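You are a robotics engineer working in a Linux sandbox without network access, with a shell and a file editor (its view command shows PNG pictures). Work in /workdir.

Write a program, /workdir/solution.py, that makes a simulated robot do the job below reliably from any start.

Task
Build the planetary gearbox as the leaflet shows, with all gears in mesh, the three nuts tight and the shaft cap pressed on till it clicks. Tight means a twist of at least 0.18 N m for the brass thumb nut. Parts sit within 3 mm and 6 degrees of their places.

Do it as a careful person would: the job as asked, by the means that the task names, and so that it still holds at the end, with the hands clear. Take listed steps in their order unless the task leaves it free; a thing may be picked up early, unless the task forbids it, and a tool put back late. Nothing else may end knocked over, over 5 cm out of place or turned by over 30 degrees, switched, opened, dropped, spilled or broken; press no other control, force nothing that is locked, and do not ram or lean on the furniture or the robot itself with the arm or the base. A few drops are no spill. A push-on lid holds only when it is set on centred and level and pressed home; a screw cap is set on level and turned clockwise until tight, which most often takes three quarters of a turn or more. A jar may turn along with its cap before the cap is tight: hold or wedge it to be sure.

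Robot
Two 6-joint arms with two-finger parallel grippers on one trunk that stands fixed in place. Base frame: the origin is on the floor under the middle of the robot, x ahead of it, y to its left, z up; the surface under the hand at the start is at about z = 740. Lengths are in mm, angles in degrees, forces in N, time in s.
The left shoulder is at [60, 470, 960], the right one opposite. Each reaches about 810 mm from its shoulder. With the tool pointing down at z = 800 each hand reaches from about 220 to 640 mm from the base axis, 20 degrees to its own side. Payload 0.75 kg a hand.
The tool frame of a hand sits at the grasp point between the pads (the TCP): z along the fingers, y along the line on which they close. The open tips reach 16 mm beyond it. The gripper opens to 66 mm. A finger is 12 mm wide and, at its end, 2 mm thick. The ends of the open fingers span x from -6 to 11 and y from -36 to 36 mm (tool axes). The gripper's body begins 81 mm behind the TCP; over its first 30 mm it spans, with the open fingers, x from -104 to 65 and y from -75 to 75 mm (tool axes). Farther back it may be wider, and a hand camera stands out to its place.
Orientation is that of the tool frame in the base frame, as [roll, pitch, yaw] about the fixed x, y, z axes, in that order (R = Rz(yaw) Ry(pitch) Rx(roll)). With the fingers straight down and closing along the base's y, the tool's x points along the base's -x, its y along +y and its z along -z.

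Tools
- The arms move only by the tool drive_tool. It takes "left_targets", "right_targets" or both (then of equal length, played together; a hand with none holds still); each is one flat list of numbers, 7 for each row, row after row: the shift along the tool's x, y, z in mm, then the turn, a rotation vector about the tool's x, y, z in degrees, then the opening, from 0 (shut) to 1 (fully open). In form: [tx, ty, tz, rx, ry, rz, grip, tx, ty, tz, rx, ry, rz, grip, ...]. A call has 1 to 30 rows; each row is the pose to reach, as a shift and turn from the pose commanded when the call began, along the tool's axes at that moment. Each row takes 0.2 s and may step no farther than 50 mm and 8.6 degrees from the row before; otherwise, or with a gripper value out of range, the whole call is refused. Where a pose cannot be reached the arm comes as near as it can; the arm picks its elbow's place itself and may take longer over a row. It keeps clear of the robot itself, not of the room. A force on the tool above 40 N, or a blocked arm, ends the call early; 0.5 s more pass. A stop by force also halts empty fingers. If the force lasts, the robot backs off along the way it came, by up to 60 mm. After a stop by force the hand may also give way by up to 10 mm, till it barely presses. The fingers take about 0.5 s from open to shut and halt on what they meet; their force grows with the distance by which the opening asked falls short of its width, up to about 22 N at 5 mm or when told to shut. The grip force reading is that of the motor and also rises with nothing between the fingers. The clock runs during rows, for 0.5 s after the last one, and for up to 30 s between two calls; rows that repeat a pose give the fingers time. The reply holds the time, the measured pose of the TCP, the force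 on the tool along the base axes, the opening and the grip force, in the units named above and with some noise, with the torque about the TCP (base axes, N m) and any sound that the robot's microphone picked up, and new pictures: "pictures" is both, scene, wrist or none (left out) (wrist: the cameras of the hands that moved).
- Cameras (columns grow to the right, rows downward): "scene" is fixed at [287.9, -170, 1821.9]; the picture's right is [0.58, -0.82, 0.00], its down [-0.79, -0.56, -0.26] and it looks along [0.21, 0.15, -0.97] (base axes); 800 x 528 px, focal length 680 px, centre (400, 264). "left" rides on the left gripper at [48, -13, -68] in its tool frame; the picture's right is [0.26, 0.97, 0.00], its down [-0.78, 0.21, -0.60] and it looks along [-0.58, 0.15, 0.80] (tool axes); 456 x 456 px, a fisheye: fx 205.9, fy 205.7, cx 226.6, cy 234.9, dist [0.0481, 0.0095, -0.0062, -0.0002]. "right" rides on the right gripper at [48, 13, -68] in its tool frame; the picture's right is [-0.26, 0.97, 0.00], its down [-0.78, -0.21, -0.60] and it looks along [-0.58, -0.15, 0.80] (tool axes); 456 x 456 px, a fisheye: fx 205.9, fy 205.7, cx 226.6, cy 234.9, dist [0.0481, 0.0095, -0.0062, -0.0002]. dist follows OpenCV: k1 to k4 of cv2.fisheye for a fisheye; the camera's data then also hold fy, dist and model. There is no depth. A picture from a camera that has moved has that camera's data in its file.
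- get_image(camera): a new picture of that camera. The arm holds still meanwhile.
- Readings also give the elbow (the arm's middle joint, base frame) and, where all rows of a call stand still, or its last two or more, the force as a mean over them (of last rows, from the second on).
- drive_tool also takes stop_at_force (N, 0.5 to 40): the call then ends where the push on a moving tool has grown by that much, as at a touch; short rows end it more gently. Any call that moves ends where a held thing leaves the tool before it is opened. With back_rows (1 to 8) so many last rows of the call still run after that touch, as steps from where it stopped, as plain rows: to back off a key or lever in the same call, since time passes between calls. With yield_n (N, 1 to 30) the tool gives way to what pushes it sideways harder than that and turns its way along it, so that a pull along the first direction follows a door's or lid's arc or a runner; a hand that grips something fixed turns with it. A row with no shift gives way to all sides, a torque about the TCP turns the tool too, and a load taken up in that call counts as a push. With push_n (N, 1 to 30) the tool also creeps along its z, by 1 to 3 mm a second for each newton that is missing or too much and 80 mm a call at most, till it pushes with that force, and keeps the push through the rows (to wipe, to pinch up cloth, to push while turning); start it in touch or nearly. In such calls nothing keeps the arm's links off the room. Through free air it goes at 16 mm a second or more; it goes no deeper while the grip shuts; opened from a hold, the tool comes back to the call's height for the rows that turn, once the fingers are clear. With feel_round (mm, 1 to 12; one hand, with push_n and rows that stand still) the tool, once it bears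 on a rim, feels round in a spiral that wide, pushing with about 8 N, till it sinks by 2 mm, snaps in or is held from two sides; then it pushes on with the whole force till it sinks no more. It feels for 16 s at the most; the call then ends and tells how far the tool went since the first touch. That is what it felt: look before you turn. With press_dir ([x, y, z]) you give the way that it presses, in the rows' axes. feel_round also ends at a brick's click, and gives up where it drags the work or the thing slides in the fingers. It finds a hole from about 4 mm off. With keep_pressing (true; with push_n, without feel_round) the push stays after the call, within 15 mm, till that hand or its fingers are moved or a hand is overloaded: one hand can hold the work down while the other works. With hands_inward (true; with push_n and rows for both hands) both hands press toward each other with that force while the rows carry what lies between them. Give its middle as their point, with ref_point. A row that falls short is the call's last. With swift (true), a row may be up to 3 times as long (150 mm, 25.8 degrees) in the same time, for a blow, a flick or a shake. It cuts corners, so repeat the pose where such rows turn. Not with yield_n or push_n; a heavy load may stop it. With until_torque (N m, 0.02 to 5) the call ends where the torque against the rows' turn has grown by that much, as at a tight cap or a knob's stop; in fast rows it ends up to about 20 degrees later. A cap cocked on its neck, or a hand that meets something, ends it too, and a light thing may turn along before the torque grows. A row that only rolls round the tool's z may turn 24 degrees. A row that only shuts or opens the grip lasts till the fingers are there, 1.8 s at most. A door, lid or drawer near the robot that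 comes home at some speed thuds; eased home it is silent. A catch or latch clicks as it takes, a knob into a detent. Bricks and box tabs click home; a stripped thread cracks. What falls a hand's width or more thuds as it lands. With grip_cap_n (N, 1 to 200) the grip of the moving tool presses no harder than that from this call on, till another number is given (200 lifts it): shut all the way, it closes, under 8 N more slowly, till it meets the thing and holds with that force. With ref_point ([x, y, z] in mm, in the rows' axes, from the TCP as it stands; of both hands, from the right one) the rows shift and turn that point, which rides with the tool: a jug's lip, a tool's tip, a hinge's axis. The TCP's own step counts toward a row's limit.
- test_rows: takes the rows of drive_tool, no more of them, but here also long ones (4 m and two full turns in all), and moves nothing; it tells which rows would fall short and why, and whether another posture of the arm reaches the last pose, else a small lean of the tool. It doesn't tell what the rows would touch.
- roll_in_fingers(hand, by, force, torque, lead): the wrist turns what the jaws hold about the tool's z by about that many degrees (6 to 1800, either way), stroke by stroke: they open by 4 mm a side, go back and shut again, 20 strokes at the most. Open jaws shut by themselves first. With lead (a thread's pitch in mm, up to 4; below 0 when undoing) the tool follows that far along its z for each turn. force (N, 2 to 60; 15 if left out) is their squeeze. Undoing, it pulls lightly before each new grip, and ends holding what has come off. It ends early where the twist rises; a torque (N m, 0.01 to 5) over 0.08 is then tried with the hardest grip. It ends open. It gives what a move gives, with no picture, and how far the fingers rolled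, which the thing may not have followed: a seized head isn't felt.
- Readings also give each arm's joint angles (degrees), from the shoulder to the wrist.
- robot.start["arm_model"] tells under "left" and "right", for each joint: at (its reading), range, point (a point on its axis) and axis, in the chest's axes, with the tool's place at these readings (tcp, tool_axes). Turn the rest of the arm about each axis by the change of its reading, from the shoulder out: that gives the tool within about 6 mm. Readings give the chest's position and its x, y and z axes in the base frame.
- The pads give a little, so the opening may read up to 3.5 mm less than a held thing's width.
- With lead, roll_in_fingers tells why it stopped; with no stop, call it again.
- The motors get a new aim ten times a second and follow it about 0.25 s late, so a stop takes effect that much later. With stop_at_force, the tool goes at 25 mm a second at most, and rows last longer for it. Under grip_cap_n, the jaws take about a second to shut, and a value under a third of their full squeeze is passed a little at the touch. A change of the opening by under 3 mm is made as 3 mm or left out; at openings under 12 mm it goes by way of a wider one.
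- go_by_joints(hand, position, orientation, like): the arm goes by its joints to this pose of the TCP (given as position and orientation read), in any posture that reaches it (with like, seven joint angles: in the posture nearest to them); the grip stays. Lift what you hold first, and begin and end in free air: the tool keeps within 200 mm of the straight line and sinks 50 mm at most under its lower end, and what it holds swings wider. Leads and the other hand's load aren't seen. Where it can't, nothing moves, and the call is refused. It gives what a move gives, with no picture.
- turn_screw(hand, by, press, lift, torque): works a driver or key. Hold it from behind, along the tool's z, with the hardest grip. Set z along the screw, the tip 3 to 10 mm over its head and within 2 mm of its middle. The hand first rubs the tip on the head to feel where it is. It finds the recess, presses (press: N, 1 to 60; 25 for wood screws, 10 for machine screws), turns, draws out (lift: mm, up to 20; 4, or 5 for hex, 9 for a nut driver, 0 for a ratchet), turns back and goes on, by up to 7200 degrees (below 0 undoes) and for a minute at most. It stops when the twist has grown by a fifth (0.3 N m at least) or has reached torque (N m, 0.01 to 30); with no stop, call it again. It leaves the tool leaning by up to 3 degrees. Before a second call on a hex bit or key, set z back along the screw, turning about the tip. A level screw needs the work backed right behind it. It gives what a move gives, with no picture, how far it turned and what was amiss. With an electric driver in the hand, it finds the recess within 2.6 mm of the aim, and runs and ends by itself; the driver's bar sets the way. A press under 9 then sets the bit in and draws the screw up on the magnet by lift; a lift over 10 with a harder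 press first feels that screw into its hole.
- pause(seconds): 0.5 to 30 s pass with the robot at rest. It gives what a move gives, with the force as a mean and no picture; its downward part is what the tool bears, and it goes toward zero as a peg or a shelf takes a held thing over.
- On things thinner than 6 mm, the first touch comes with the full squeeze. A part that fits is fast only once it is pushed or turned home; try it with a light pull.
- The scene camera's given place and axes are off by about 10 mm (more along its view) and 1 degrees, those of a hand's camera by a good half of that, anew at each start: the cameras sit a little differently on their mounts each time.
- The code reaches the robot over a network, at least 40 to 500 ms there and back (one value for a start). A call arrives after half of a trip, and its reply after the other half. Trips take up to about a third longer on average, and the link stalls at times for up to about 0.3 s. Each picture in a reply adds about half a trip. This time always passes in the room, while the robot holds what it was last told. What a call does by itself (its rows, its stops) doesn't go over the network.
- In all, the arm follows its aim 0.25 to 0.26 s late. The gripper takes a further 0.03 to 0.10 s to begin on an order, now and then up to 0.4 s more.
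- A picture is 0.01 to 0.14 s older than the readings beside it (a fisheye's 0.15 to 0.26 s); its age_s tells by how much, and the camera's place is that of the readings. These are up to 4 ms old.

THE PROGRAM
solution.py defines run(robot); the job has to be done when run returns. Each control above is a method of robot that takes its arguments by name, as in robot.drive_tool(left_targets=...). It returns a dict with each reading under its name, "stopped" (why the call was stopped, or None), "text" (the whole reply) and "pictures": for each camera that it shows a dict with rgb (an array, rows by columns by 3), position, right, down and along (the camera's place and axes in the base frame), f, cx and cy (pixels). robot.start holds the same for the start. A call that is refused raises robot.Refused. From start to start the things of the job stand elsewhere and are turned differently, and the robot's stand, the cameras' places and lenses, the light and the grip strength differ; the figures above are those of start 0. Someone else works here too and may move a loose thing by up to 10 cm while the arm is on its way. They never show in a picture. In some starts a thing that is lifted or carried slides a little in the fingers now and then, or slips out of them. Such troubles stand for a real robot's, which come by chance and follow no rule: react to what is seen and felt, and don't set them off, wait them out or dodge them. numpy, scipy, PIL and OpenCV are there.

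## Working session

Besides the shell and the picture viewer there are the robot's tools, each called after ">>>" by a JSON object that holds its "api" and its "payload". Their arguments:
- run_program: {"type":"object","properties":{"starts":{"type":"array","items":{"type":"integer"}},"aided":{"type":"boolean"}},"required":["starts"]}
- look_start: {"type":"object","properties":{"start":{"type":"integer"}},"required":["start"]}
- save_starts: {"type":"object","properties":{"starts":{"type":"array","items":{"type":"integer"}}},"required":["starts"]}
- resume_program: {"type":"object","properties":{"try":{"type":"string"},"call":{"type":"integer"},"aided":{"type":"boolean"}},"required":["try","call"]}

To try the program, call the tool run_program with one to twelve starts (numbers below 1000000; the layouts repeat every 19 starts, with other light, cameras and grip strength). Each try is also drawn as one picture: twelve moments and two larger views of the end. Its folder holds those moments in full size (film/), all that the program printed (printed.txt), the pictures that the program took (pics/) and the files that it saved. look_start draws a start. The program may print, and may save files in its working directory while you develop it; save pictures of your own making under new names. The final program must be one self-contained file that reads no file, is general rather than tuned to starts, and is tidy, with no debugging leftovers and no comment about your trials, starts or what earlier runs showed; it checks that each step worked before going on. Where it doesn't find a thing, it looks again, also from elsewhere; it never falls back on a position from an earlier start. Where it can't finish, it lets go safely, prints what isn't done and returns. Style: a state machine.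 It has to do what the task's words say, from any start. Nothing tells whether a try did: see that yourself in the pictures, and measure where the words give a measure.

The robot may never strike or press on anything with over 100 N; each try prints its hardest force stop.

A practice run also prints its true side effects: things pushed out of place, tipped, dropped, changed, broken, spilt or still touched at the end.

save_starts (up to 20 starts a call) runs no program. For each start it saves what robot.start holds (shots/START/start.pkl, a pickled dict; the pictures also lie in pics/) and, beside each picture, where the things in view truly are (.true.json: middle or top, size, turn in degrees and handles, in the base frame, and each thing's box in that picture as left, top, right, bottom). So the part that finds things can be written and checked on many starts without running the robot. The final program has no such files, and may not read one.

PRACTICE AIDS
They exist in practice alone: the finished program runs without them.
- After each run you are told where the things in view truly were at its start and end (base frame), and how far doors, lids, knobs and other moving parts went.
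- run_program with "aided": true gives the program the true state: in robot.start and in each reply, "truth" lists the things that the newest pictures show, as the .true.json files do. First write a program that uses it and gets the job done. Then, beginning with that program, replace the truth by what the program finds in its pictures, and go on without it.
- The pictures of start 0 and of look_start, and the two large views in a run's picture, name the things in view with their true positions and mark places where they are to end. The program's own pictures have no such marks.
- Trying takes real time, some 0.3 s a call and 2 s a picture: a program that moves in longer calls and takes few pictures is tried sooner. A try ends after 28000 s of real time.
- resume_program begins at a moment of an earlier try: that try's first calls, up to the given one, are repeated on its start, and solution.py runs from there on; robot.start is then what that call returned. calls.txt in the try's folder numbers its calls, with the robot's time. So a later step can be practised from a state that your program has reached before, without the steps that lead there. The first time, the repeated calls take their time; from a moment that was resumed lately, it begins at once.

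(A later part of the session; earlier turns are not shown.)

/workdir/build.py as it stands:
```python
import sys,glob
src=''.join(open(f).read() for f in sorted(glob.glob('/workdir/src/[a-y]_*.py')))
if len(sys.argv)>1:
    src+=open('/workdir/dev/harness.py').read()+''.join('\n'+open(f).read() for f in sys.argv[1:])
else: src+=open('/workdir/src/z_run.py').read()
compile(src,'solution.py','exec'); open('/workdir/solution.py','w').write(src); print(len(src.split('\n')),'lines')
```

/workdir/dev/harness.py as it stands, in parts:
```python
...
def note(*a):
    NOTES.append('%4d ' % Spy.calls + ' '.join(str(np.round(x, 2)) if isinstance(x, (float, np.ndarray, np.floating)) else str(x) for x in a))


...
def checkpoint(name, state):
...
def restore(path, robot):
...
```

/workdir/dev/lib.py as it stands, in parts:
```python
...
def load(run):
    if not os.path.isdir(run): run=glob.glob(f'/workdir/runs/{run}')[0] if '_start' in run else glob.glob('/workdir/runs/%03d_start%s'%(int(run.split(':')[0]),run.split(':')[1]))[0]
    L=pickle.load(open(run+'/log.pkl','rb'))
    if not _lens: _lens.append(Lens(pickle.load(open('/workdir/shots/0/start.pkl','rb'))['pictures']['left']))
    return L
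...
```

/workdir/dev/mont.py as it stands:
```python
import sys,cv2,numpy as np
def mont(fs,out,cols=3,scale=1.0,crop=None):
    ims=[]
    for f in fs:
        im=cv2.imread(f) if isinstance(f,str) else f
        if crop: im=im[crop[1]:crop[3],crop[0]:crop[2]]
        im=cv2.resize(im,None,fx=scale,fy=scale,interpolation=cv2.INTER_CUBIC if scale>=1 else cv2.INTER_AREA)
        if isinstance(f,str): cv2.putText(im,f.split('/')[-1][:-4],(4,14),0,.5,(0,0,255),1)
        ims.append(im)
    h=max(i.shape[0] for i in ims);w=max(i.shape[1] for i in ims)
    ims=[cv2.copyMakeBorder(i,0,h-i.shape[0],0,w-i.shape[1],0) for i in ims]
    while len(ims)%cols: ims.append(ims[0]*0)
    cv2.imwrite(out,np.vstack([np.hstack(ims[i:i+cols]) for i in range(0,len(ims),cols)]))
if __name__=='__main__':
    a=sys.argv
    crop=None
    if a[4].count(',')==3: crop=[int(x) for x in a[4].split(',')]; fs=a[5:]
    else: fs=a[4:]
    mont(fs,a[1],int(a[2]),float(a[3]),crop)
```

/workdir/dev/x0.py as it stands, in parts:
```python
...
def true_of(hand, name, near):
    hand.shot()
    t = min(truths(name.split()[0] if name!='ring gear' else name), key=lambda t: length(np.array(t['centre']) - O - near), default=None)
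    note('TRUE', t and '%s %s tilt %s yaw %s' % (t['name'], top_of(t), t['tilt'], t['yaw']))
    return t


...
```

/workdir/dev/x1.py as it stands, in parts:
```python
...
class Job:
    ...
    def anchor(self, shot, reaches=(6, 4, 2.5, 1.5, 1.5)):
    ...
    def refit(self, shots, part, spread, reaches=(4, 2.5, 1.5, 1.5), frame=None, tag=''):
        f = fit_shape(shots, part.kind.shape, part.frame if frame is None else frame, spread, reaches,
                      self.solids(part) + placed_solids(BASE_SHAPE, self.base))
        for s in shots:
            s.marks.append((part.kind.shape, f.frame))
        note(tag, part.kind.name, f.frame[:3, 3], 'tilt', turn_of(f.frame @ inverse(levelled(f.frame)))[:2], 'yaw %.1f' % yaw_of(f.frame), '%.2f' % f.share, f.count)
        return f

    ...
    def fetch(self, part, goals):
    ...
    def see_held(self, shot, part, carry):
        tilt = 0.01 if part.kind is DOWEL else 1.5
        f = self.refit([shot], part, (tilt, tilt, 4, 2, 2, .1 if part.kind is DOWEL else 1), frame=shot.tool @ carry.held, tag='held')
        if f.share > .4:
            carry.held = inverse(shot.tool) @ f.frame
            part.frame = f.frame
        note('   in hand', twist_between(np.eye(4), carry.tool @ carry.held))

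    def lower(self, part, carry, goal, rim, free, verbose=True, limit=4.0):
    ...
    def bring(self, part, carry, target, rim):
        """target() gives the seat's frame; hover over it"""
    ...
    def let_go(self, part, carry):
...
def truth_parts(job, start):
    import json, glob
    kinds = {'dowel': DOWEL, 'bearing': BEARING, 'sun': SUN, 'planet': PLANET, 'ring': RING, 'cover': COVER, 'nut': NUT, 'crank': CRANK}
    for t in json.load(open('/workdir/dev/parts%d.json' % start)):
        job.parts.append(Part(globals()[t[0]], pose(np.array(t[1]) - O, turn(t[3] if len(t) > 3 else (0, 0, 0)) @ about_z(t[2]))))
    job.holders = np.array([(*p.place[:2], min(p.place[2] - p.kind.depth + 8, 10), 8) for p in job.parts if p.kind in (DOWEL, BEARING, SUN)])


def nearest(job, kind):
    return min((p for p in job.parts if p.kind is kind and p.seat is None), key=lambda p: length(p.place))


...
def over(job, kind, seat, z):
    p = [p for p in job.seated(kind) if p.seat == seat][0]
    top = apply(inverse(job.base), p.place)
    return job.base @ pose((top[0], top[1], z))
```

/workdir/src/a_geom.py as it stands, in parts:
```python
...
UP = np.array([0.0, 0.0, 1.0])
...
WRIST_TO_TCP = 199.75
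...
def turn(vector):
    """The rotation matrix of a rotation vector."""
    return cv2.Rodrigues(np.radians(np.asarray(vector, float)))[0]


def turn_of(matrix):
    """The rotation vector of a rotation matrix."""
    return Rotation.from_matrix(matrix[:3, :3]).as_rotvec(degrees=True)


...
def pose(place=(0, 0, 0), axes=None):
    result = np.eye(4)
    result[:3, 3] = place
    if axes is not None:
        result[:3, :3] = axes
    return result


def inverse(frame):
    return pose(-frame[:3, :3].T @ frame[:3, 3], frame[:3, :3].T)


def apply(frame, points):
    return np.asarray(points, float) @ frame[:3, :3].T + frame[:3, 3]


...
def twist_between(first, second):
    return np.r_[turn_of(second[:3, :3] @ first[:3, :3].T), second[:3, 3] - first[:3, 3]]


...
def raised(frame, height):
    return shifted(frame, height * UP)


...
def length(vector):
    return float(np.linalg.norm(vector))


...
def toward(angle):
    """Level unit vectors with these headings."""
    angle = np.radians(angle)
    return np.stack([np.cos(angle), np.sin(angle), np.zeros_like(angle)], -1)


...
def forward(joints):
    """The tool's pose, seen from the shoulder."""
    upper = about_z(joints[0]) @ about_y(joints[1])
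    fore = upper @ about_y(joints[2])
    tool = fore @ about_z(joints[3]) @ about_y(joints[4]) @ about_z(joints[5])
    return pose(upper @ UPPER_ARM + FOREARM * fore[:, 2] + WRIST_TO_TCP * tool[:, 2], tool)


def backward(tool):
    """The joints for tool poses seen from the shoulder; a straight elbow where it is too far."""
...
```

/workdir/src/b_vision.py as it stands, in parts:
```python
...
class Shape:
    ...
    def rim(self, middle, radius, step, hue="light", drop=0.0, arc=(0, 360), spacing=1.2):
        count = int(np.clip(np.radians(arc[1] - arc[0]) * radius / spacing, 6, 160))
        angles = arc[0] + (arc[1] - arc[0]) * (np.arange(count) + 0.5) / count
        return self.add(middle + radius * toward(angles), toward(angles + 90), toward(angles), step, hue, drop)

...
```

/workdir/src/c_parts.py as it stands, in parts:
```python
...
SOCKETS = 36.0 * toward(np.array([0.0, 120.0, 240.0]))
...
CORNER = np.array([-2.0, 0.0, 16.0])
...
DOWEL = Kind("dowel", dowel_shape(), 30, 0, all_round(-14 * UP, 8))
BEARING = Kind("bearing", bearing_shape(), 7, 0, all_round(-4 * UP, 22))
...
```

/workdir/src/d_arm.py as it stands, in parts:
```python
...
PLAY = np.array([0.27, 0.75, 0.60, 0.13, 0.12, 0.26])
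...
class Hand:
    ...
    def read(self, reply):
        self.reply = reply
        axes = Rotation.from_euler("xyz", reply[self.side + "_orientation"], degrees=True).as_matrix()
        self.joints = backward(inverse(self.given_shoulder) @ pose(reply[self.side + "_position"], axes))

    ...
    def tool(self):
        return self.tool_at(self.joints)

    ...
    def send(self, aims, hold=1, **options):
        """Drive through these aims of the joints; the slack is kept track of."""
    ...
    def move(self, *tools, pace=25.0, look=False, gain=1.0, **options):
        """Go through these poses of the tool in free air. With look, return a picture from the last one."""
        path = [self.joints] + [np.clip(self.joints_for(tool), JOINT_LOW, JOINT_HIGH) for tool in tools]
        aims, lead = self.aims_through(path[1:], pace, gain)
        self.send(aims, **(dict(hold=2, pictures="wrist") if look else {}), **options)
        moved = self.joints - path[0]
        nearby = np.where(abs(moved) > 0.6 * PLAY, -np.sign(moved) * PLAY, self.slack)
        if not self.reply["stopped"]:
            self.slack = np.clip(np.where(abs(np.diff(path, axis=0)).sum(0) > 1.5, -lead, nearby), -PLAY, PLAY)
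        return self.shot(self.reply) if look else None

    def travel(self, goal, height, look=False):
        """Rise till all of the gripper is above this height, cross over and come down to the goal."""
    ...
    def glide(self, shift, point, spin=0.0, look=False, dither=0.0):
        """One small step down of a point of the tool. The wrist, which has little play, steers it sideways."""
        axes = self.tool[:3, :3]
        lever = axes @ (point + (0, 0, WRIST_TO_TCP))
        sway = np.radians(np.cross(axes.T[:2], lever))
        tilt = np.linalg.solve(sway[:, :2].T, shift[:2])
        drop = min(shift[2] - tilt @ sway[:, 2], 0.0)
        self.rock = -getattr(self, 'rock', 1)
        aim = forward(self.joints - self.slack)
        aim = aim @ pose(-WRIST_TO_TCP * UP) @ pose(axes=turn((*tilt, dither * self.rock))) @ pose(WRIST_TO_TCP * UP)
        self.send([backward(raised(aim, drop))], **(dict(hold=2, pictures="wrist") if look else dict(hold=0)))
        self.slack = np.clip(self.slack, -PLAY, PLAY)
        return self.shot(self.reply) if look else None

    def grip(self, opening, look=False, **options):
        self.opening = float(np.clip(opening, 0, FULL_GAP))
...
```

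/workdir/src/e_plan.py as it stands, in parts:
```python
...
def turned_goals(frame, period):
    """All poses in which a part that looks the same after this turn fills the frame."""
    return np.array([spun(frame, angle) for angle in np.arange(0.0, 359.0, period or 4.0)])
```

```bash
cd /workdir; cat dev/harness.py dev/x0.py dev/x1.py dev/x2.py
```

```text
# ---------------- development harness ----------------
import pickle, os, time, traceback
np.set_printoptions(precision=2, suppress=True, linewidth=200)
LOG = []
NOTES = []


def note(*a):
    NOTES.append('%4d ' % Spy.calls + ' '.join(str(np.round(x, 2)) if isinstance(x, (float, np.ndarray, np.floating)) else str(x) for x in a))


class Spy:
    calls = 0
    truth = None

    def __init__(self, robot):
        self.robot = robot
        self.start = robot.start
        self.Refused = robot.Refused
        Spy.truth = robot.start.get('truth')

    def __getattr__(self, name):
        if name.startswith('__'):
        def call(**k):
            r = getattr(self.robot, name)(**k)
            Spy.calls += 1
            if r.get('truth'):
                Spy.truth = r['truth']
            LOG.append(dict(kind='call', n=Spy.calls, name=name, k=k, r={a: b for a, b in r.items() if a != 'pictures'}))
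            return r
        return call


_shot = Hand.shot


def _logged(self, reply=None):
    s = _shot(self, reply)
    s.n = Spy.calls
    LOG.append(dict(kind='shot', n=Spy.calls, side=self.side, jpg=cv2.imencode('.png', s.rgb.astype(np.uint8))[1], joints=s.joints, gap=s.gap,
                    camera=s.camera, mount=s.mount, truth=Spy.truth, marks=[], shot=s))
    s.marks = LOG[-1]['marks']
    return s


Hand.shot = _logged


def checkpoint(name, state):
    hands = [h for h in (state.values() if isinstance(state, dict) else vars(state).values()) if isinstance(h, Hand)]
    for h in (state.get('hands', []) if isinstance(state, dict) else getattr(state, 'hands', [])):
        hands.append(h)

    class P(pickle.Pickler):
        def persistent_id(self, o):
            if isinstance(o, Spy):
                return 'robot'
            if isinstance(o, Lens):
                return 'lens'
            if isinstance(o, Kind):
                return 'class ' + [k for k, v in globals().items() if v is o][0]
            if isinstance(o, type) and o.__name__ in globals() and globals()[o.__name__] is o and o.__module__ == __name__:
                return 'class ' + o.__name__
    with open(f'cp_{name}.pkl', 'wb') as f:
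        P(f).dump((Spy.calls, state))
    note('checkpoint', name)


def restore(path, robot):
    lens = Lens(pickle.load(open('/workdir/shots/0/start.pkl', 'rb'))['pictures']['left'])

    class U(pickle.Unpickler):
        def persistent_load(self, i):
            return robot if i == 'robot' else lens if i == 'lens' else globals()[i[6:]]
    Spy.calls, state = U(open(path, 'rb')).load()
    return state


def truths(name):
    th = Spy.truth['things'] if isinstance(Spy.truth, dict) else Spy.truth
    return [t for t in th if name in t['name']]


def run(robot):
    t0 = time.time()
    try:
        main(Spy(robot))
    except Exception:
        NOTES.append(traceback.format_exc())
        print(traceback.format_exc()[-600:])
    for e in LOG:
        if e['kind'] == 'shot':
            e['marks'] = [apply(m[1], edges_in_view(e['shot'], *m)[:, :3]) if isinstance(m, tuple) else m for m in e['marks']]
            del e['shot']
    pickle.dump(LOG, open('log.pkl', 'wb'))
    open('notes.txt', 'w').write('\n'.join(NOTES) + '\n')
    print('calls', Spy.calls, 'real', round(time.time() - t0), 'cpu', round(time.process_time()))
def park_pose(hand):
    place = hand.shoulder[:3, 3] + hand.shoulder[:3, :3] @ (330, -hand.sign * 20, 60)
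    return pose(place, tool_axes(hand.bearing_to(place) - hand.sign * 20, 25))


def calibrate(robot):
    hands = [Hand(robot, 'left'), Hand(robot, 'right')]
    for hand in hands:
        hand.move(park_pose(hand), pace=45)
    work = None
    for hand in hands:
        shots = []
        for gap in (66, 33, 10):
            hand.opening = gap
            shots.append(hand.move(hand.view_pose((470, hand.sign * (60 + 2.5 * gap)), 960), pace=45, look=True))
        hand.fingers = fit_mount(shots, hand.given_mount)
        hand.mount = hand.fingers.frame
        fit, shot = max(((find_base(hand.locate(s), DISC_LEVEL), s) for s in shots), key=lambda p: p[0].count if p[0] else 0)
        note(hand.side, 'mount', twist_between(hand.given_mount, hand.mount), hand.fingers.share, 'base', fit.frame[:3, 3], heading(fit.frame[:, 0]), fit.share)
        work = pose(np.r_[fit.frame[:2, 3], DISC_LEVEL], about_z(heading(fit.frame[:, 0])))
        hand.shoulder = inverse(work) @ hand.shoulder
        hand.locate(shot)
        fit.frame = inverse(work) @ fit.frame
        hand.learn(shot, fit)
        hand.opening = 66
        for back, height, swing, lean in ((40, 130, 20, 40), (150, 110, 15, 50), (30, 110, 55, 45), (110, 190, 60, 20), (60, 90, 15, 30), (0, 75, 25, 42)):
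            place = -back * toward(hand.bearing_to((0, 0)) - hand.sign * swing)
            shot = hand.move(hand.view_pose(place, height, swing, lean), pace=45, look=True)
            fit = fit_shape([shot], base_shape(), np.eye(4), (3, 3, 3, 15, 15, 15), (14, 10, 7, 4, 2.5, 1.5, 1.5))
            if fit.share < .6:
                note('weak', fit.share)
                fit = find_base(shot, 0.0)
            if fit is None or fit.share < .45:
                note('no fit', fit and fit.share)
                continue
            hand.learn(shot, fit)
            note(twist_between(np.eye(4), fit.frame), fit.share, fit.count, 'q', hand.joints.round())
        note('offsets', hand.offsets, 'shoulder', twist_between(np.eye(4), hand.shoulder), 'mount', twist_between(hand.fingers.frame, hand.mount))
        for joints, base, weight in hand.sightings:
            note('   res', twist_between(np.eye(4), hand.tool_at(joints) @ hand.mount @ base))
        hand.move(raised(hand.tool, 80), park_pose(hand), pace=45)
    return hands


G = np.array([3., 0, 9])


def at(point, azimuth, lean):
    R = tool_axes(azimuth, lean)
    return pose(np.asarray(point) - R @ G, R)


def err(hand, goal):
    return (hand.tool[:3, 3] - goal[:3, 3]).round(1)


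def status(hand, t=''):
    r = hand.reply
    note(t, 'G', apply(hand.tool, CORNER).round(1), 'F', np.array(r[hand.side + '_force']), 'gap', hand.gap, (r['stopped'] or '')[28:75],
         [l for l in r['text'].split('\n') if not l.startswith(('left', 'right', 'chest', 't:', 'stopped'))])


def descend(hand, goal, heights=(20, 8, 3, 0)):
    for h in heights:
        hand.move(raised(goal, h), pace=12)
    if length(err(hand, goal)) > 1.5: note('descended', err(hand, goal))


def true_of(hand, name, near):
    hand.shot()
    t = min(truths(name.split()[0] if name!='ring gear' else name), key=lambda t: length(np.array(t['centre']) - O - near), default=None)
    note('TRUE', t and '%s %s tilt %s yaw %s' % (t['name'], top_of(t), t['tilt'], t['yaw']))
    return t


O = np.array([525, 10, 756.5])


def at_corner(point, azimuth, lean, back=1.0):
    R = tool_axes(azimuth, lean)
    return pose(np.asarray(point) + back * toward(azimuth) - R @ CORNER, R)


def top_of(t):
    return np.r_[t['centre'][:2], t['foot_top_z'][1]] - O


def pick(hand, top, bite, width, swing=20, lean=40, azimuth=None):
    goal = at_corner(top - bite * UP, hand.bearing_to(top) - hand.sign * swing if azimuth is None else azimuth, lean)
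    hand.opening = min(66, width + 14)
    hand.move(pose(np.r_[hand.tool[:2, 3], max(120, hand.tool[2, 3])], hand.tool[:3, :3]), pose(np.r_[goal[:2, 3], 120], goal[:3, :3]), raised(goal, 50), pace=40, look=True)
    hand.move(raised(goal, 25), look=True)
    descend(hand, goal, (12, 4, 0))
    hand.grip(0, look=True)
    held = inverse(hand.tool) @ pose(np.r_[top[:2], top[2]])
    status(hand, 'gripped')
    hand.move(raised(hand.tool, 20), pose(np.r_[hand.tool[:2, 3], 125], hand.tool[:3, :3]), look=True)
    return inverse(goal) @ pose(top) if abs(hand.gap - width) < 4 else None, held


def see_base(hand, base, shot=None, **k):
    shot = shot or hand.shot()
    f = fit_shape([shot], base_shape(**k), base, (.3, .3, 2, 3, 3, 2), (6, 4, 2.5, 1.5, 1.5))
    note('base', twist_between(np.eye(4), f.frame), f.share, f.count)
    return f.frame


def hover(hand, held, top, swing=20, lean=40, gap=3, azimuth=None):
    azimuth = hand.bearing_to(top) - hand.sign * swing if azimuth is None else azimuth
    R = tool_axes(azimuth, lean)
    goal = pose(top - R @ held[:3, 3], R)
    descend(hand, raised(goal, gap), (30, 12, 4, 0))
    return goal


def push(hand, n, feel=None, **k):
    down = [float(v) for v in -hand.tool[2, :3]]
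    t = hand.reply['t']
    hand.send([hand.joints - hand.slack], hold=k.pop('hold', 1), push_n=n, press_dir=down, **(dict(feel_round=feel) if feel else {}), **k)
    hand.slack = np.zeros(6)
    status(hand, f'push {n} {feel} {hand.reply["t"] - t:.1f}s')


def release(hand, width):
    hand.grip(min(66, width + 10), look=True)
    hand.move(raised(hand.tool, 20), raised(hand.tool, 60), look=True)
def seen_level(kind, frame):
    return frame


class Job:
    def __init__(self, hands):
        self.hands, self.base, self.parts, self.holders = hands, np.eye(4), [], np.zeros((0, 4))

    def drums(self, but=None):
        return np.vstack([placed_bulk(BASE_SHAPE, self.base), self.holders]
                         + [placed_bulk(p.kind.shape, p.frame) for p in self.parts if p is not but])

    def solids(self, but=None):
        return [d for p in self.parts if p is not but for d in placed_solids(p.kind.shape, p.frame)]

    def seated(self, kind):
        return [p for p in self.parts if p.kind is kind and p.seat is not None]

    def anchor(self, shot, reaches=(6, 4, 2.5, 1.5, 1.5)):
        early = not self.seated(PLANET)
        shape = base_shape(sockets=[k for k in range(3) if k not in [p.seat for p in self.seated(DOWEL)]], pocket=not self.seated(SUN),
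                           ledges=not self.seated(RING))
        f = fit_shape([shot], shape, self.base, (.3, .3, 2, 3, 3, 2), reaches, self.solids())
        shot.marks.append((shape, f.frame, self.solids()))
        note('base', twist_between(np.eye(4), f.frame), f.share, f.count)
        if f.share > .4:
            move = f.frame @ inverse(self.base)
            for p in self.parts:
                if p.seat is not None:
                    p.frame = move @ p.frame
            self.base = f.frame

    def refit(self, shots, part, spread, reaches=(4, 2.5, 1.5, 1.5), frame=None, tag=''):
        f = fit_shape(shots, part.kind.shape, part.frame if frame is None else frame, spread, reaches,
                      self.solids(part) + placed_solids(BASE_SHAPE, self.base))
        for s in shots:
            s.marks.append((part.kind.shape, f.frame))
        note(tag, part.kind.name, f.frame[:3, 3], 'tilt', turn_of(f.frame @ inverse(levelled(f.frame)))[:2], 'yaw %.1f' % yaw_of(f.frame), '%.2f' % f.share, f.count)
        return f

    def inspect(self, hand, part, tool):
        hand.opening = 66
        back = -unit(tool[:3, 2] * (1, 1, 0))
        up = 14 + max(b[2] for b in part.kind.shape.bulk) + part.frame[2, 3] - apply(tool, CORNER)[2] + part.kind.radius * np.sin(np.radians(lean_of(part.frame)))
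        first = hand.travel(shifted(tool, (up + 25) * UP + 55 * back), self.safe(), look=True)
        second = hand.move(raised(tool, up + 8), look=True)
        kind = part.kind
        best = max(((edge_strength(second, kind.shape, F), k, F) for k, F in enumerate(
            spun(shifted(part.frame, (x, y, 0)), a) for x in (-4, -2, 0, 2, 4) for y in (-4, -2, 0, 2, 4)
            for a in (np.arange(0, kind.period, kind.period / 6) if 0 < kind.period < 60 else (0,)))))[2]
        tilt = 0.01 if kind is DOWEL else 5
        f = fit_shape([second], kind.shape, best, (tilt, tilt, 5, 4, 4, 1.5), (4, 3, 2, 1.5))
        f = self.refit([first, second], part, (tilt, tilt, 5, 4, 4, 3), (4, 3, 2, 1.5), f.frame, 'inspect')
        if lean_of(f.frame) < 4 and kind is not RING:
            f = self.refit([first, second], part, (.01, .01, 5, 4, 4, 3), (2, 1.5), levelled(f.frame), 'level')
        part.frame = f.frame

    def safe(self):
        return max(self.drums()[:, 2]) + 22

    def fetch(self, part, goals):
        t = time.process_time()
        carry = plan_carry(self.hands, part.kind, part.frame, goals, self.drums(part))
        hand = carry.hand
        self.inspect(hand, part, part.frame @ carry.tool)
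        carry = plan_carry([hand], part.kind, part.frame, goals, self.drums(part))
        goal = part.frame @ carry.tool
        note('carry', hand.side, carry.cost, 'lean', 180 - lean_of(carry.tool), 'az', heading(goal[:, 2]), heading((carry.goal @ carry.tool)[:, 2]),
             hand.joints_for(goal).round(), hand.joints_for(carry.goal @ carry.tool).round(), 'cpu', time.process_time() - t)
        hand.opening = min(66, carry.hold.width + TAKING_ROOM)
        up = hand.tool[2, 3] - goal[2, 3]
        if length(twist_between(goal, hand.tool)[:3]) > 25:
            hand.travel(raised(goal, up), self.safe())
        else:
            hand.move(raised(goal, up))
        shot = hand.move(raised(goal, 12), pace=12, look=True)
        part.frame = self.refit([shot], part, (.01, .01, 2, 2, 2, .3), tag='near').frame
        goal = part.frame @ carry.tool
        hand.move(raised(goal, 4), pace=12)
        for _ in range(5):
            miss = twist_between(hand.tool @ pose(CORNER), goal @ pose(CORNER))
            if length(miss[3:5]) < 0.9 and abs(miss[5]) < 0.6:
                break
            hand.creep(miss, CORNER, np.array([.4, .4, .4, 1, 1, 1]))
        note('at grasp', miss, _)
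        held = inverse(hand.tool) @ part.frame
        hand.grip(0, look=True)
        status(hand, 'gripped')
        shift = twist_between(pose(CORNER) , inverse(hand.tool) @ part.frame @ carry.tool @ pose(CORNER))
        held = inverse(hand.tool) @ part.frame
        held[1, 3] -= apply(held, carry.hold.point)[1]
        hand.move(raised(hand.tool, 8), raised(hand.tool, 25), pace=8)
        shot = hand.move(raised(hand.tool, 20), look=True)
        carry.held = held
        self.see_held(shot, part, carry)
        return carry

    def see_held(self, shot, part, carry):
        tilt = 0.01 if part.kind is DOWEL else 1.5
        f = self.refit([shot], part, (tilt, tilt, 4, 2, 2, .1 if part.kind is DOWEL else 1), frame=shot.tool @ carry.held, tag='held')
        if f.share > .4:
            carry.held = inverse(shot.tool) @ f.frame
            part.frame = f.frame
        note('   in hand', twist_between(np.eye(4), carry.tool @ carry.held))

    def lower(self, part, carry, goal, rim, free, verbose=True, limit=4.0):
        hand, kind = carry.hand, part.kind
        foot = pose(-kind.depth * UP)
        spin = max(.3, np.radians(kind.radius)) if kind.period else .1
        weights = np.array([max(.35, np.radians(kind.radius))] * 2 + [spin, 1, 1, .6])
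        owed = waited = 0
        for count in range(45):
            miss = twist_between(hand.tool @ carry.held @ foot, goal @ foot)
            rise, off = -miss[5], length(miss[3:5])
            if verbose:
                note('   rise %.1f' % rise, 'miss', miss[3:5], miss[:3], 'owed %.1f' % owed, 'F', hand.force.round())
            if rise <= free or owed > limit or hand.reply['stopped']:
                break
            if rise > rim + 2.6:
                down = min(5, max(1.2, rise - rim - 2.2))
            elif rise > rim - 2:
                waited = waited + 1 if off > .45 and waited < 3 else 0
                down = 0 if waited else 1.2
            else:
                down, miss[3:5] = min(3, rise - free + .4), 0.5 * miss[3:5]
            miss[5] = -down
            before = apply(hand.tool @ carry.held, foot[:3, 3])[2]
            hand.creep(miss, apply(carry.held, foot[:3, 3]), weights)
            owed = max(0, owed + down - (before - apply(hand.tool @ carry.held, foot[:3, 3])[2]))
        part.frame = hand.tool @ carry.held
        note('lowered to %.1f' % rise, 'steps', count)
        return rise

    def bring(self, part, carry, target, rim):
        """target() gives the seat's frame; hover over it"""
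        hand = carry.hand
        def goal():
            seat = target()
            return min(turned_goals(seat, part.kind.period), key=lambda g: length(turn_of(g[:3, :3].T @ carry.goal[:3, :3])))
        tool = goal() @ inverse(carry.held)
        shot = hand.travel(shifted(tool, (rim + 30) * UP - 25 * unit(tool[:3, 2] * (1, 1, 0))), self.safe() + part.kind.depth, look=True)
        self.see_held(shot, part, carry)
        self.anchor(shot, (10, 7, 4, 2.5, 1.5, 1.5))
        for p in self.parts:
            if p.seat is not None and p.kind in (DOWEL, SUN, PLANET):
                p.frame = self.refit([shot], p, (.01, .01, 4, 1, 1, .01), tag='seated').frame
        hand.move(raised(goal() @ inverse(carry.held), rim + 18))
        shot = hand.move(raised(goal() @ inverse(carry.held), rim + 7), pace=10, look=True)
        self.see_held(shot, part, carry)
        self.anchor(shot)
        return goal()

    def let_go(self, part, carry):
        hand = carry.hand
        hand.grip(carry.hold.width + LEAVING_ROOM, look=True)
        hand.move(raised(hand.tool, 10), raised(hand.tool, 25), pace=10)
        hand.opening = 66
        shots = []
        for shift in (20 * UP, 5 * UP - 55 * unit(hand.tool[:3, 2] * (1, 1, 0))):
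            shot = hand.move(shifted(hand.tool, shift), look=True)
            old = self.base
            self.anchor(shot)
            for s in shots:
                s.locate(self.base @ inverse(old) @ s.camera, s.mount)
            shots.append(shot)
        return shots


def truth_parts(job, start):
    import json, glob
    kinds = {'dowel': DOWEL, 'bearing': BEARING, 'sun': SUN, 'planet': PLANET, 'ring': RING, 'cover': COVER, 'nut': NUT, 'crank': CRANK}
    for t in json.load(open('/workdir/dev/parts%d.json' % start)):
        job.parts.append(Part(globals()[t[0]], pose(np.array(t[1]) - O, turn(t[3] if len(t) > 3 else (0, 0, 0)) @ about_z(t[2]))))
    job.holders = np.array([(*p.place[:2], min(p.place[2] - p.kind.depth + 8, 10), 8) for p in job.parts if p.kind in (DOWEL, BEARING, SUN)])


def nearest(job, kind):
    return min((p for p in job.parts if p.kind is kind and p.seat is None), key=lambda p: length(p.place))


def do(job, kind, seat, target, rim, free, part=None):
    part = part or nearest(job, kind)
    note('=====', kind.name, seat)
    carry = job.fetch(part, turned_goals(raised(target(), free), kind.period))
    job.holders = job.holders[np.linalg.norm(job.holders[:, :2] - part.place[:2], axis=1) > -1]
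    goal = job.bring(part, carry, target, rim)
    job.carry = carry
    checkpoint(f'{kind.name[:4]}{seat}_hover', job)
    finish(job, part, carry, seat, goal, rim, free)


def finish(job, part, carry, seat, goal, rim, free):
    kind = part.kind
    for attempt in range(4):
        rise = job.lower(part, carry, goal, rim, free)
        shot = carry.hand.shot()
        job.see_held(shot, part, carry)
        job.anchor(shot)
        true_of(carry.hand, kind.name, goal[:3, 3])
        if rise < free + 1.5:
            break
        carry.hand.move(raised(goal @ inverse(carry.held), rim + 7), pace=10)
    part.seat, part.frame = seat, goal
    shots = job.let_go(part, carry)
    part.frame = job.refit(shots, part, (.01, .01, 4, 1, 1, 2) if kind is DOWEL else (2, 2, 4, 1, 1, 2), tag='result').frame
    true_of(carry.hand, kind.name, goal[:3, 3])
    checkpoint(f'{kind.name[:4]}{seat}', job)


def over(job, kind, seat, z):
    p = [p for p in job.seated(kind) if p.seat == seat][0]
    top = apply(inverse(job.base), p.place)
    return job.base @ pose((top[0], top[1], z))
def main(robot):
    job = Job(restore('/workdir/runs/008_start0/cp_cal.pkl', robot)['hands'])
    hand = job.hands[0]
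    hand.opening = 10
    point = CORNER + np.array([-4, 0, 5.])
    res = {}
    for place, az, lean in (((0, 10, 85), -70, 37), ((36, 0, 85), -27, 40), ((-60, 130, 60), -70, 35), ((-18, -30, 85), -80, 42)):
        goal = pose(place, tool_axes(az, lean))
        hand.travel(raised(goal, 30), 80)
        out = toward(hand.bearing_to(place)); aside = np.cross(UP, out)
        for dither, gain in ((0, .5), (0, .9), (.7, .4), (.7, .7)):
            hand.move(shifted(goal, 40 * UP))
            hand.move(shifted(goal, 25 * UP), pace=10)
            hand.move(shifted(goal, 15 * UP), pace=10)
            log = []
            for k in range(16):
                miss = apply(goal, point) - apply(hand.tool, point)
                log.append('%4.1f %4.1f %4.1f' % (miss @ out, miss @ aside, -miss[2]))
                if k > 3: res.setdefault((dither, gain), []).append((miss @ out, miss @ aside))
                if miss[2] > 2: break
                hand.glide(np.r_[gain * miss[:2], -1.3], point, dither=dither)
            note(dither, gain, '|'.join(log), twist_between(goal, hand.tool)[:3])
    for k, v in res.items():
        note(k, np.mean(v, 0), np.std(v, 0), np.percentile(np.linalg.norm(v, axis=1), [50, 75, 90]))
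```

```bash
cd /workdir; ls start0/pics runs v | head -80; cat dev/parts0.json; cat dev/show.py dev/lib.py; python3 -c "
import json
d=json.load(open('shots/0/pics/000_scene.true.json'))
print(json.dumps(d)[:6000])"
```

```text
runs:
002_start1
003_start0
004_start0
004_start1
005_start0
006_start0
006_start1
006_start14
006_start16
006_start17
006_start6
007_start0
007_start14
008_start0
009_start0
010_start0
011_start0
012_start0
013_start0
014_start0
015_start0
016_start0
017_start0
018_start0
019_start0
020_start0

start0/pics:
000_left.json
000_left.png
000_right.json
000_right.png
000_scene.json
000_scene.png

v:
a.png
b.png
sheet0.png
sheet1.png
sheet2.png
sheet3.png
sheet4.png
[["DOWEL",[430,150,778],0],["DOWEL",[488,150,778],0],["DOWEL",[546,150,778],0],
["BEARING",[510,220,761],0],["BEARING",[510,280,761],0],["BEARING",[510,340,761],0],["BEARING",[510,400,761],0],
["SUN",[640,210,771],-90],["PLANET",[440,395,766],-90],["PLANET",[445,207,762],-16],["PLANET",[374,145,760],53,[0,-17,0]],
["RING",[645,360,767],148],["COVER",[620,-320,766],60],["CRANK",[686,-104,756.5],92],
["NUT",[435,-140,765],0],["NUT",[435,-205,765],0],["NUT",[396,-279,762],0],["CAP",[438,-443,758],0,[28,0,0]]]
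# show.py run:start cols scale crop(0=full) n1 n2 n3-n4 ...
from lib import *
a=sys.argv; L=[e for e in load(a[1]) if e['kind']=='shot']; ims=[]
for t in a[5:]:
    lo,hi=(map(int,t.split('-')) if '-' in t else (int(t),int(t)))
    for e in L:
        if lo<=e['n']<=hi:
            s=as_shot(e); h=int(a[4])
            ims.append(draw(s,[] if os.environ.get('RAW') else e['marks'],float(a[3]),(apply(s.tool,[3,0,10.]),h) if h else None,text=e['n']))
mont(ims,'/workdir/v/a.png',int(a[2]),1)
import sys,pickle,time,glob,os
sys.path.insert(0,'/workdir/dev')
for f in sorted(glob.glob('/workdir/src/[a-y]_*.py')): exec(compile(open(f).read(),f,'exec'))
from mont import mont
np.set_printoptions(precision=2,suppress=True,linewidth=200)
def rpy(o): return Rotation.from_euler('xyz',o,degrees=True).as_matrix()
def campose(p): return pose(p['position'],Rotation.from_matrix(np.array([p[k] for k in ('right','down','along')]).T).as_matrix())
SHO={'left':np.array([60,470,960.]),'right':np.array([60,-470,960.])}
def old_shots(run,side):
    L=pickle.load(open(run+'/log.pkl','rb'))
    E=[e for e in L if e['kind']=='pic' and e['side']==side and e['cam']==side]
    C=[inverse(pose(e['r'][side+'_position'],rpy(e['r'][side+'_orientation'])))@campose(e['pic']) for e in E]
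    M=pose(np.mean([c[:3,3] for c in C],0),Rotation.from_matrix([c[:3,:3] for c in C]).mean().as_matrix())
    lens=Lens(E[0]['pic']); S=[]
    for e in E:
        s=Shot(e['pic']['rgb'],lens,backward(shifted(campose(e['pic'])@inverse(M),-SHO[side])),e['r'][side+'_finger_gap']); s.read=campose(e['pic'])@inverse(M); s.e=e; S.append(s)
    return S,M
def draw(shot,items=(),scale=2,crop=None,gam=.65,mask=False,text=''):
    """items: list of point arrays (world) or (shape,frame)"""
    im=(255*(np.clip(shot.rgb[...,::-1],0,255)/255)**gam).astype(np.uint8)
    if mask: im[(shot.free>0)&(shot.free<1.5)]=(255,0,255)
    x0,y0,x1,y1=(0,0,456,456)
    if crop is not None:
        c=shot.pixels(np.array(crop[0],float)).round().astype(int); h=crop[1]; c=np.clip(c,h,456-h); x0,y0,x1,y1=c[0]-h,c[1]-h,c[0]+h,c[1]+h
    im=cv2.resize(im[y0:y1,x0:x1],None,fx=scale,fy=scale,interpolation=cv2.INTER_CUBIC)
    cols=[(0,0,255),(0,255,0),(255,0,255),(0,255,255),(255,255,0)]
    for k,it in enumerate(items):
        P=apply(it[1],edges_in_view(shot,*it)[:,:3]) if isinstance(it,tuple) else np.atleast_2d(it)
        for u in shot.pixels(P):
            p=((u-(x0,y0)+.5)*scale-.5); cv2.circle(im,(int(p[0]*8),int(p[1]*8)),7,cols[k%5],-1,cv2.LINE_AA,3)
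    cv2.putText(im,str(text),(4,14),0,.5,(0,255,255),1)
    return im
_lens=[]
def load(run):
    if not os.path.isdir(run): run=glob.glob(f'/workdir/runs/{run}')[0] if '_start' in run else glob.glob('/workdir/runs/%03d_start%s'%(int(run.split(':')[0]),run.split(':')[1]))[0]
    L=pickle.load(open(run+'/log.pkl','rb'))
    if not _lens: _lens.append(Lens(pickle.load(open('/workdir/shots/0/start.pkl','rb'))['pictures']['left']))
    return L
def as_shot(e):
    s=Shot(cv2.imdecode(e['jpg'],1),_lens[0],e['joints'],e['gap']); s.locate(e['camera'],e['mount']); s.n=e['n']; s.e=e; s.side=e['side']; s.marks=[]; return s
def shots_of(run,lo=0,hi=1e9): return [as_shot(e) for e in load(run) if e['kind']=='shot' and lo<=e['n']<=hi]

def ortho(shot,frame,reach,step,gam=.8,shape=None):
    G=level_grid(np.zeros(3),reach,step); px=shot.pixels(apply(frame,G)).astype(np.float32)
    im=(255*(np.clip(cv2.remap(shot.rgb,px,None,cv2.INTER_CUBIC),0,255)[...,::-1]/255)**gam).astype(np.uint8).copy()
    if shape is not None:
        P=edges_in_view(shot,shape,frame)[:,:3]; e=apply(inverse(frame),shot.eye); P=e+(P-e)*(e[2]/(e[2]-P[:,2:]))
        for p in (P[:,:2]+reach)/step: cv2.circle(im,(int(p[0]*8),int(p[1]*8)),8,(0,0,0) if im[int(np.clip(p[1],0,len(im)-1)),int(np.clip(p[0],0,len(im)-1)),2]>200 else (0,0,255),-1,cv2.LINE_AA,3)
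    return im[::-1].copy()
def groups(build):
    ids=[]; old=Shape.add
    def add(self,places,*a,**k):
        ids.extend([sys._getframe(1).f_code.co_name[0]+str(round(float(np.linalg.norm(places-places.mean(0),axis=1).mean()),1))+'@%d'%np.hypot(*places.mean(0)[:2])]*len(places)); return old(self,places,*a,**k)
    Shape.add=add; sh=build(); Shape.add=old; return sh,ids
def residuals(shots,build,frames):
    sh,ids=groups(build); out={}
    for s,F in zip(shots,frames):
        eye=apply(inverse(F),s.eye); P=sh.points.copy(); P[:,2]-=(((eye-P[:,:3])*P[:,6:9]).sum(1)>0)*P[:,9]
        ok=s.sees(apply(F,P[:,:3]),3.5)&~hidden_by(sh.solids,eye,P[:,:3]); rows,m,w=edge_equations(s,P[ok],inverse(s.camera)@F,3)
        mm=m/np.maximum((rows[:,3:]*P[ok,6:9]).sum(1),.1)
        for i,a,b in zip(np.array(ids)[ok],mm,w):
            if b>.2: out.setdefault(str(i),[]).append(a)
    return {k:'%.2f/%.2f'%(np.median(v),np.median(abs(v-np.median(v)))) for k,v in out.items()}
{"time_s": 0.0, "things": [{"name": "steel dowel", "centre": [430.0, 150.0, 763.0], "size": [8.0, 8.0, 30.0], "yaw": -90.0, "tilt": 0, "foot_top_z": [748.0, 778.0], "box": [293, 244, 300, 252]}, {"name": "planet gear", "centre": [440.0, 395.0, 759.0], "size": [40.0, 39.0, 14.0], "yaw": -90.0, "tilt": 0, "foot_top_z": [752.0, 766.0], "box": [173, 154, 199, 178]}, {"name": "steel dowel", "centre": [488.0, 150.0, 763.0], "size": [8.0, 8.0, 30.0], "yaw": -90.0, "tilt": 0, "foot_top_z": [748.0, 778.0], "box": [315, 216, 321, 224]}, {"name": "planet gear", "centre": [445.0, 207.0, 755.0], "size": [40.0, 39.0, 14.0], "yaw": -16.0, "tilt": 0, "foot_top_z": [748.0, 762.0], "box": [269, 212, 288, 236]}, {"name": "steel dowel", "centre": [546.0, 150.0, 763.0], "size": [8.0, 8.0, 30.0], "yaw": -90.0, "tilt": 0, "foot_top_z":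 [748.0, 778.0], "box": [335, 188, 341, 197]}, {"name": "planet gear", "centre": [376.0, 145.0, 753.0], "size": [40.0, 39.0, 14.0], "yaw": 53.0, "tilt": 17, "foot_top_z": [738.0, 768.0], "box": [268, 265, 294, 290]}, {"name": "blue bearing", "centre": [510.0, 400.0, 757.0], "size": [22.0, 22.0, 7.0], "yaw": -90.0, "tilt": 0, "foot_top_z": [754.0, 761.0], "box": [202, 127, 216, 140]}, {"name": "blue bearing", "centre": [510.0, 340.0, 757.0], "size": [22.0, 22.0, 7.0], "yaw": -90.0, "tilt": 0, "foot_top_z": [754.0, 761.0], "box": [230, 145, 244, 158]}, {"name": "blue bearing", "centre": [510.0, 280.0, 757.0], "size": [22.0, 22.0, 7.0], "yaw": -90.0, "tilt": 0, "foot_top_z": [754.0, 761.0], "box": [258, 163, 271, 177]}, {"name": "blue bearing", "centre": [510.0, 220.0, 757.0], "size": [22.0, 22.0, 7.0], "yaw": -90.0, "tilt": 0, "foot_top_z": [754.0, 761.0], "box": [286, 182, 299, 196]}, {"name": "sun gear", "centre": [640.0, 210.0, 780.0], "size": [40.0, 39.0, 61.0], "yaw": -90.0, "tilt": 0, "foot_top_z": [749.0, 810.0], "box": [330, 118, 354, 144]}, {"name": "ring gear", "centre": [645.0, 360.0, 760.0], "size": [128.0, 128.0, 14.0], "yaw": 148.0, "tilt": 4, "foot_top_z": [747.0, 772.0], "box": [237, 53, 311, 120]}, {"name": "three-armed cover", "centre": [601.0, -320.0, 761.0], "size": [152.0, 134.0, 10.0], "yaw": -90.0, "tilt": 0, "foot_top_z": [756.0, 766.0], "box": [571, 266, 657, 360]}, {"name": "hand crank", "centre": [686.0, -87.0, 765.0], "size": [61.0, 28.0, 35.0], "yaw": 92.0, "tilt": 0, "foot_top_z": [748.0, 783.0], "box": [485, 189, 519, 219]}, {"name": "brass thumb nut", "centre": [435.0, -140.0, 758.0], "size": [26.0, 26.0, 14.0], "yaw": -90.0, "tilt": 0, "foot_top_z": [751.0, 765.0], "box": [437, 337, 454, 354]}, {"name": "brass thumb nut", "centre": [435.0,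 -205.0, 758.0], "size": [26.0, 26.0, 14.0], "yaw": -90.0, "tilt": 0, "foot_top_z": [751.0, 765.0], "box": [471, 360, 488, 377]}]}
```

View /workdir/start0/pics/000_scene.png

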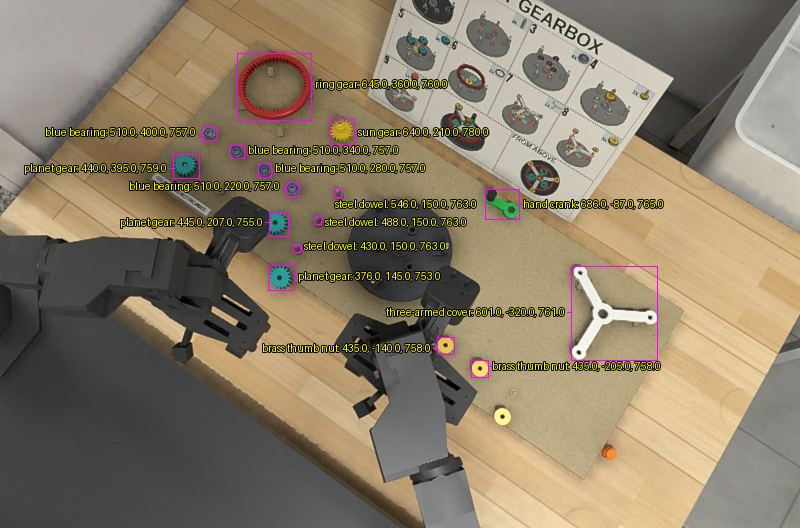

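```bash
cd /workdir; python3 - <<'E'
import re
s=open('dev/x1.py').read()
s=s.replace('''        hand.move(raised(goal, 4), pace=12)
        for _ in range(5):
            miss = twist_between(hand.tool @ pose(CORNER), goal @ pose(CORNER))
            if length(miss[3:5]) < 0.9 and abs(miss[5]) < 0.6:
                break
            hand.creep(miss, CORNER, np.array([.4, .4, .4, 1, 1, 1]))
        note('at grasp', miss, _)
''','''        for _ in range(9):
            miss = apply(goal, CORNER) - apply(hand.tool, CORNER)
            if miss[2] > -0.8:
                break
            hand.glide(np.r_[0.6 * miss[:2], min(-1.2, max(0.6 * miss[2], -5))], CORNER)
        note('at grasp', miss, _)
''')
a=s.index('    def lower('); b=s.index('    def bring(')
s=s[:a]+'''    def lower(self, part, carry, goal, rim, free, verbose=True, limit=4.5, aim=(0, 0, 0), waits=5):
        hand, kind = carry.hand, part.kind
        foot = apply(carry.held, -kind.depth * UP)
        target = apply(goal, -kind.depth * UP) + aim
        owed, log = 0, []
        for count in range(45):
            miss = target - apply(hand.tool, foot)
            rise, off = -miss[2], length(miss[:2])
            log.append('%.1f(%.1f %.1f)' % (rise, *miss[:2]))
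            if rise <= free or owed > limit or hand.reply['stopped']:
                break
            gain, dither = .5, 0
            if rise > rim + 2.8:
                down = min(4, max(1.3, (rise - rim - 2) / 2))
            elif rise > rim + .3 and off > .5 and waits:
                down, dither, waits = 0, .6, waits - 1
            elif rise > rim - 2:
                down, gain = 1.6, .5 * (off > .5)
            else:
                down, gain = min(3, max(1.3, rise - free + .4)), .3
            hand.glide(np.r_[gain * miss[:2], -down], foot, dither=dither)
            owed = max(0, owed + down - (rise + (target - apply(hand.tool, foot))[2]))
        part.frame = hand.tool @ carry.held
        note('lowered to %.1f' % rise, 'steps', count, 'owed %.1f' % owed, ' '.join(log) if verbose else '')
        return rise

    def stir(self, part, carry, goal, radius, extra=0.0, turns=1):
        """Circle the foot by the wrist while it bears on the rim."""
        hand = carry.hand
        foot = apply(carry.held, -part.kind.depth * UP)
        axes = hand.tool[:3, :3]
        lever = axes @ (foot + (0, 0, WRIST_TO_TCP))
        sway = np.radians(np.cross(axes.T[:2], lever))
        aim = forward(hand.joints - hand.slack)
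        aims = []
        count = 8 * turns
        for k in range(count + 1):
            shift = radius * toward(k * 45.0) * (k < count)
            tilt = np.linalg.solve(sway[:, :2].T, shift[:2])
            aims.append(backward(raised(aim @ pose(-WRIST_TO_TCP * UP) @ pose(axes=turn((*tilt, 0))) @ pose(WRIST_TO_TCP * UP),
                                        -tilt @ sway[:, 2] - extra * (k + 1) / count)))
        hand.send(aims, hold=0)
        miss = apply(goal, -part.kind.depth * UP) - apply(hand.tool, foot)
        note('   stirred', radius, miss)
        return -miss[2]

'''+s[b:]
s=s.replace("        carry.hand.move(raised(goal @ inverse(carry.held), rim + 7), pace=10)\n","        hop(job, carry, goal, rim)\n")
s+='''

def hop(job, carry, goal, rim):
    hand = carry.hand
    hand.move(raised(hand.tool, 6), pace=8)
    hand.move(raised(goal @ inverse(carry.held), rim + 18), pace=10)
    return hand.move(raised(goal @ inverse(carry.held), rim + 7), pace=10, look=True)
'''
open('dev/x1.py','w').write(s)
s=open('src/d_arm.py').read()
s=s.replace("        self.slack = np.clip(self.slack, -PLAY, PLAY)\n        return self.shot(self.reply) if look else None\n\n    def grip","        return self.shot(self.reply) if look else None\n\n    def grip")
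open('src/d_arm.py','w').write(s)
E
cat > dev/x2.py <<'E'
def trial(job, kind, seat, target, rim, free, n):
    part = nearest(job, kind)
    note('=====', kind.name, seat)
    carry = job.fetch(part, turned_goals(raised(target(), free), kind.period))
    goal = job.bring(part, carry, target, rim)
    for k in range(n + 4):
        rise = job.lower(part, carry, goal, rim, free, verbose=True)
        for radius in (1.5, 2.5, 3.5):
            if rise < rim - 3: break
            rise = job.stir(part, carry, goal, radius)
        if rise > free + 1 and rise < rim - 3:
            rise = job.lower(part, carry, goal, rim, free, verbose=True)
        if k >= n - 1 and rise < free + 1.5: break
        shot = hop(job, carry, goal, rim)
        job.see_held(shot, part, carry)
        job.anchor(shot)
        goal = min(turned_goals(target(), part.kind.period), key=lambda g: length(turn_of(g[:3, :3].T @ carry.goal[:3, :3])))
    part.seat, part.frame = seat, goal
    shots = job.let_go(part, carry)
    part.frame = job.refit(shots, part, (.01, .01, 4, 1, 1, 2) if kind is DOWEL else (2, 2, 4, 1, 1, 2), tag='result').frame
    true_of(carry.hand, kind.name, goal[:3, 3])
    checkpoint(f'{kind.name[:4]}{seat}', job)


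def main(robot):
    job = Job(restore('/workdir/runs/008_start0/cp_cal.pkl', robot)['hands'])
    truth_parts(job, 0)
    for k in range(3):
        trial(job, DOWEL, k, lambda: job.base @ pose(SOCKETS[k] + 33.4 * UP), 11.6, 1.5, 4)
    for k in range(3):
        trial(job, BEARING, k, lambda: over(job, DOWEL, k, 22.3), 18.1, 3, 4)
    trial(job, BEARING, 3, lambda: job.base @ pose(9.3 * UP), 7, 1, 4)
E
python3 build.py dev/x0.py dev/x1.py dev/x2.py
```

```text
1511 lines
```

>>> {"api": "resume_program", "payload": {"try": "008_start0", "call": 22, "aided": true}}

```text
start 0: the program ran to its end; ended at 567 s after 468 calls; force stops 0; side effects: none; picture: runs/021_start0/film.png
truly, at the start (base frame, mm): steel dowel middle [430.0, 150.0, 763.0], turned -90.0 degrees; planet gear middle [440.0, 395.0, 759.0], turned -90.0 degrees; steel dowel middle [488.0, 150.0, 763.0], turned -90.0 degrees; planet gear middle [445.0, 207.0, 755.0], turned -16.0 degrees; steel dowel middle [546.0, 150.0, 763.0], turned -90.0 degrees; planet gear middle [376.0, 145.0, 753.0], turned 53.0 degrees; blue bearing middle [510.0, 400.0, 757.0], turned -90.0 degrees; blue bearing middle [510.0, 340.0, 757.0], turned -90.0 degrees; blue bearing middle [510.0, 280.0, 757.0], turned -90.0 degrees; blue bearing middle [510.0, 220.0, 757.0], turned -90.0 degrees; sun gear middle [640.0, 210.0, 780.0], turned -90.0 degrees; ring gear middle [645.0, 360.0, 760.0], turned 148.0 degrees; three-armed cover middle [601.0, -320.0, 761.0], turned -90.0 degrees; hand crank middle [686.0, -87.0, 765.0], turned 92.0 degrees; brass thumb nut middle [435.0, -140.0, 758.0], turned -90.0 degrees; brass thumb nut middle [435.0, -205.0, 758.0], turned -90.0 degrees
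truly, at the end (base frame, mm): steel dowel middle [504.0, -18.0, 775.0], turned -120.0 degrees; planet gear middle [440.0, 395.0, 759.0], turned -90.0 degrees; steel dowel middle [503.0, 44.0, 775.0], turned -97.0 degrees; planet gear middle [445.0, 207.0, 755.0], turned -16.0 degrees; steel dowel middle [558.0, 13.0, 775.0], turned -83.0 degrees; planet gear middle [376.0, 145.0, 752.0], turned 53.0 degrees; blue bearing middle [510.0, 400.0, 757.0], turned -90.0 degrees; blue bearing middle [504.0, -18.0, 775.0], turned -146.0 degrees; blue bearing middle [503.0, 44.0, 775.0], turned -129.0 degrees; blue bearing middle [558.0, 13.0, 775.0], turned -112.0 degrees; sun gear middle [640.0, 210.0, 780.0], turned -90.0 degrees; ring gear middle [645.0, 360.0, 760.0], turned 148.0 degrees; three-armed cover middle [601.0, -320.0, 761.0], turned -90.0 degrees; hand crank middle [686.0, -87.0, 765.0], turned 92.0 degrees; brass thumb nut middle [435.0, -140.0, 758.0], turned -90.0 degrees; brass thumb nut middle [435.0, -205.0, 758.0], turned -90.0 degrees
Traceback (most recent call last):
  File "solution.py", line 1102, in run
    main(Spy(robot))
    ~~~~^^^^^^^^^^^^
  File "solution.py", line 1510, in main
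    trial(job, BEARING, 3, lambda: job.base @ pose(9.3 * UP), 7, 1, 4)
    ~~~~~^^^^^^^^^^^^^^^^^^^^^^^^^^^^^^^^^^^^^^^^^^^^^^^^^^^^^^^^^^^^^
  File "solution.py", line 1482, in trial
    carry = job.fetch(part, turned_goals(raised(target(), free), kind.period))
  File "solution.py", line 1304, in fetch
    hand = carry.hand
           ^^^^^^^^^^
AttributeError: 'NoneType' object has no attribute 'hand'

calls 490 real 407 cpu 7
```

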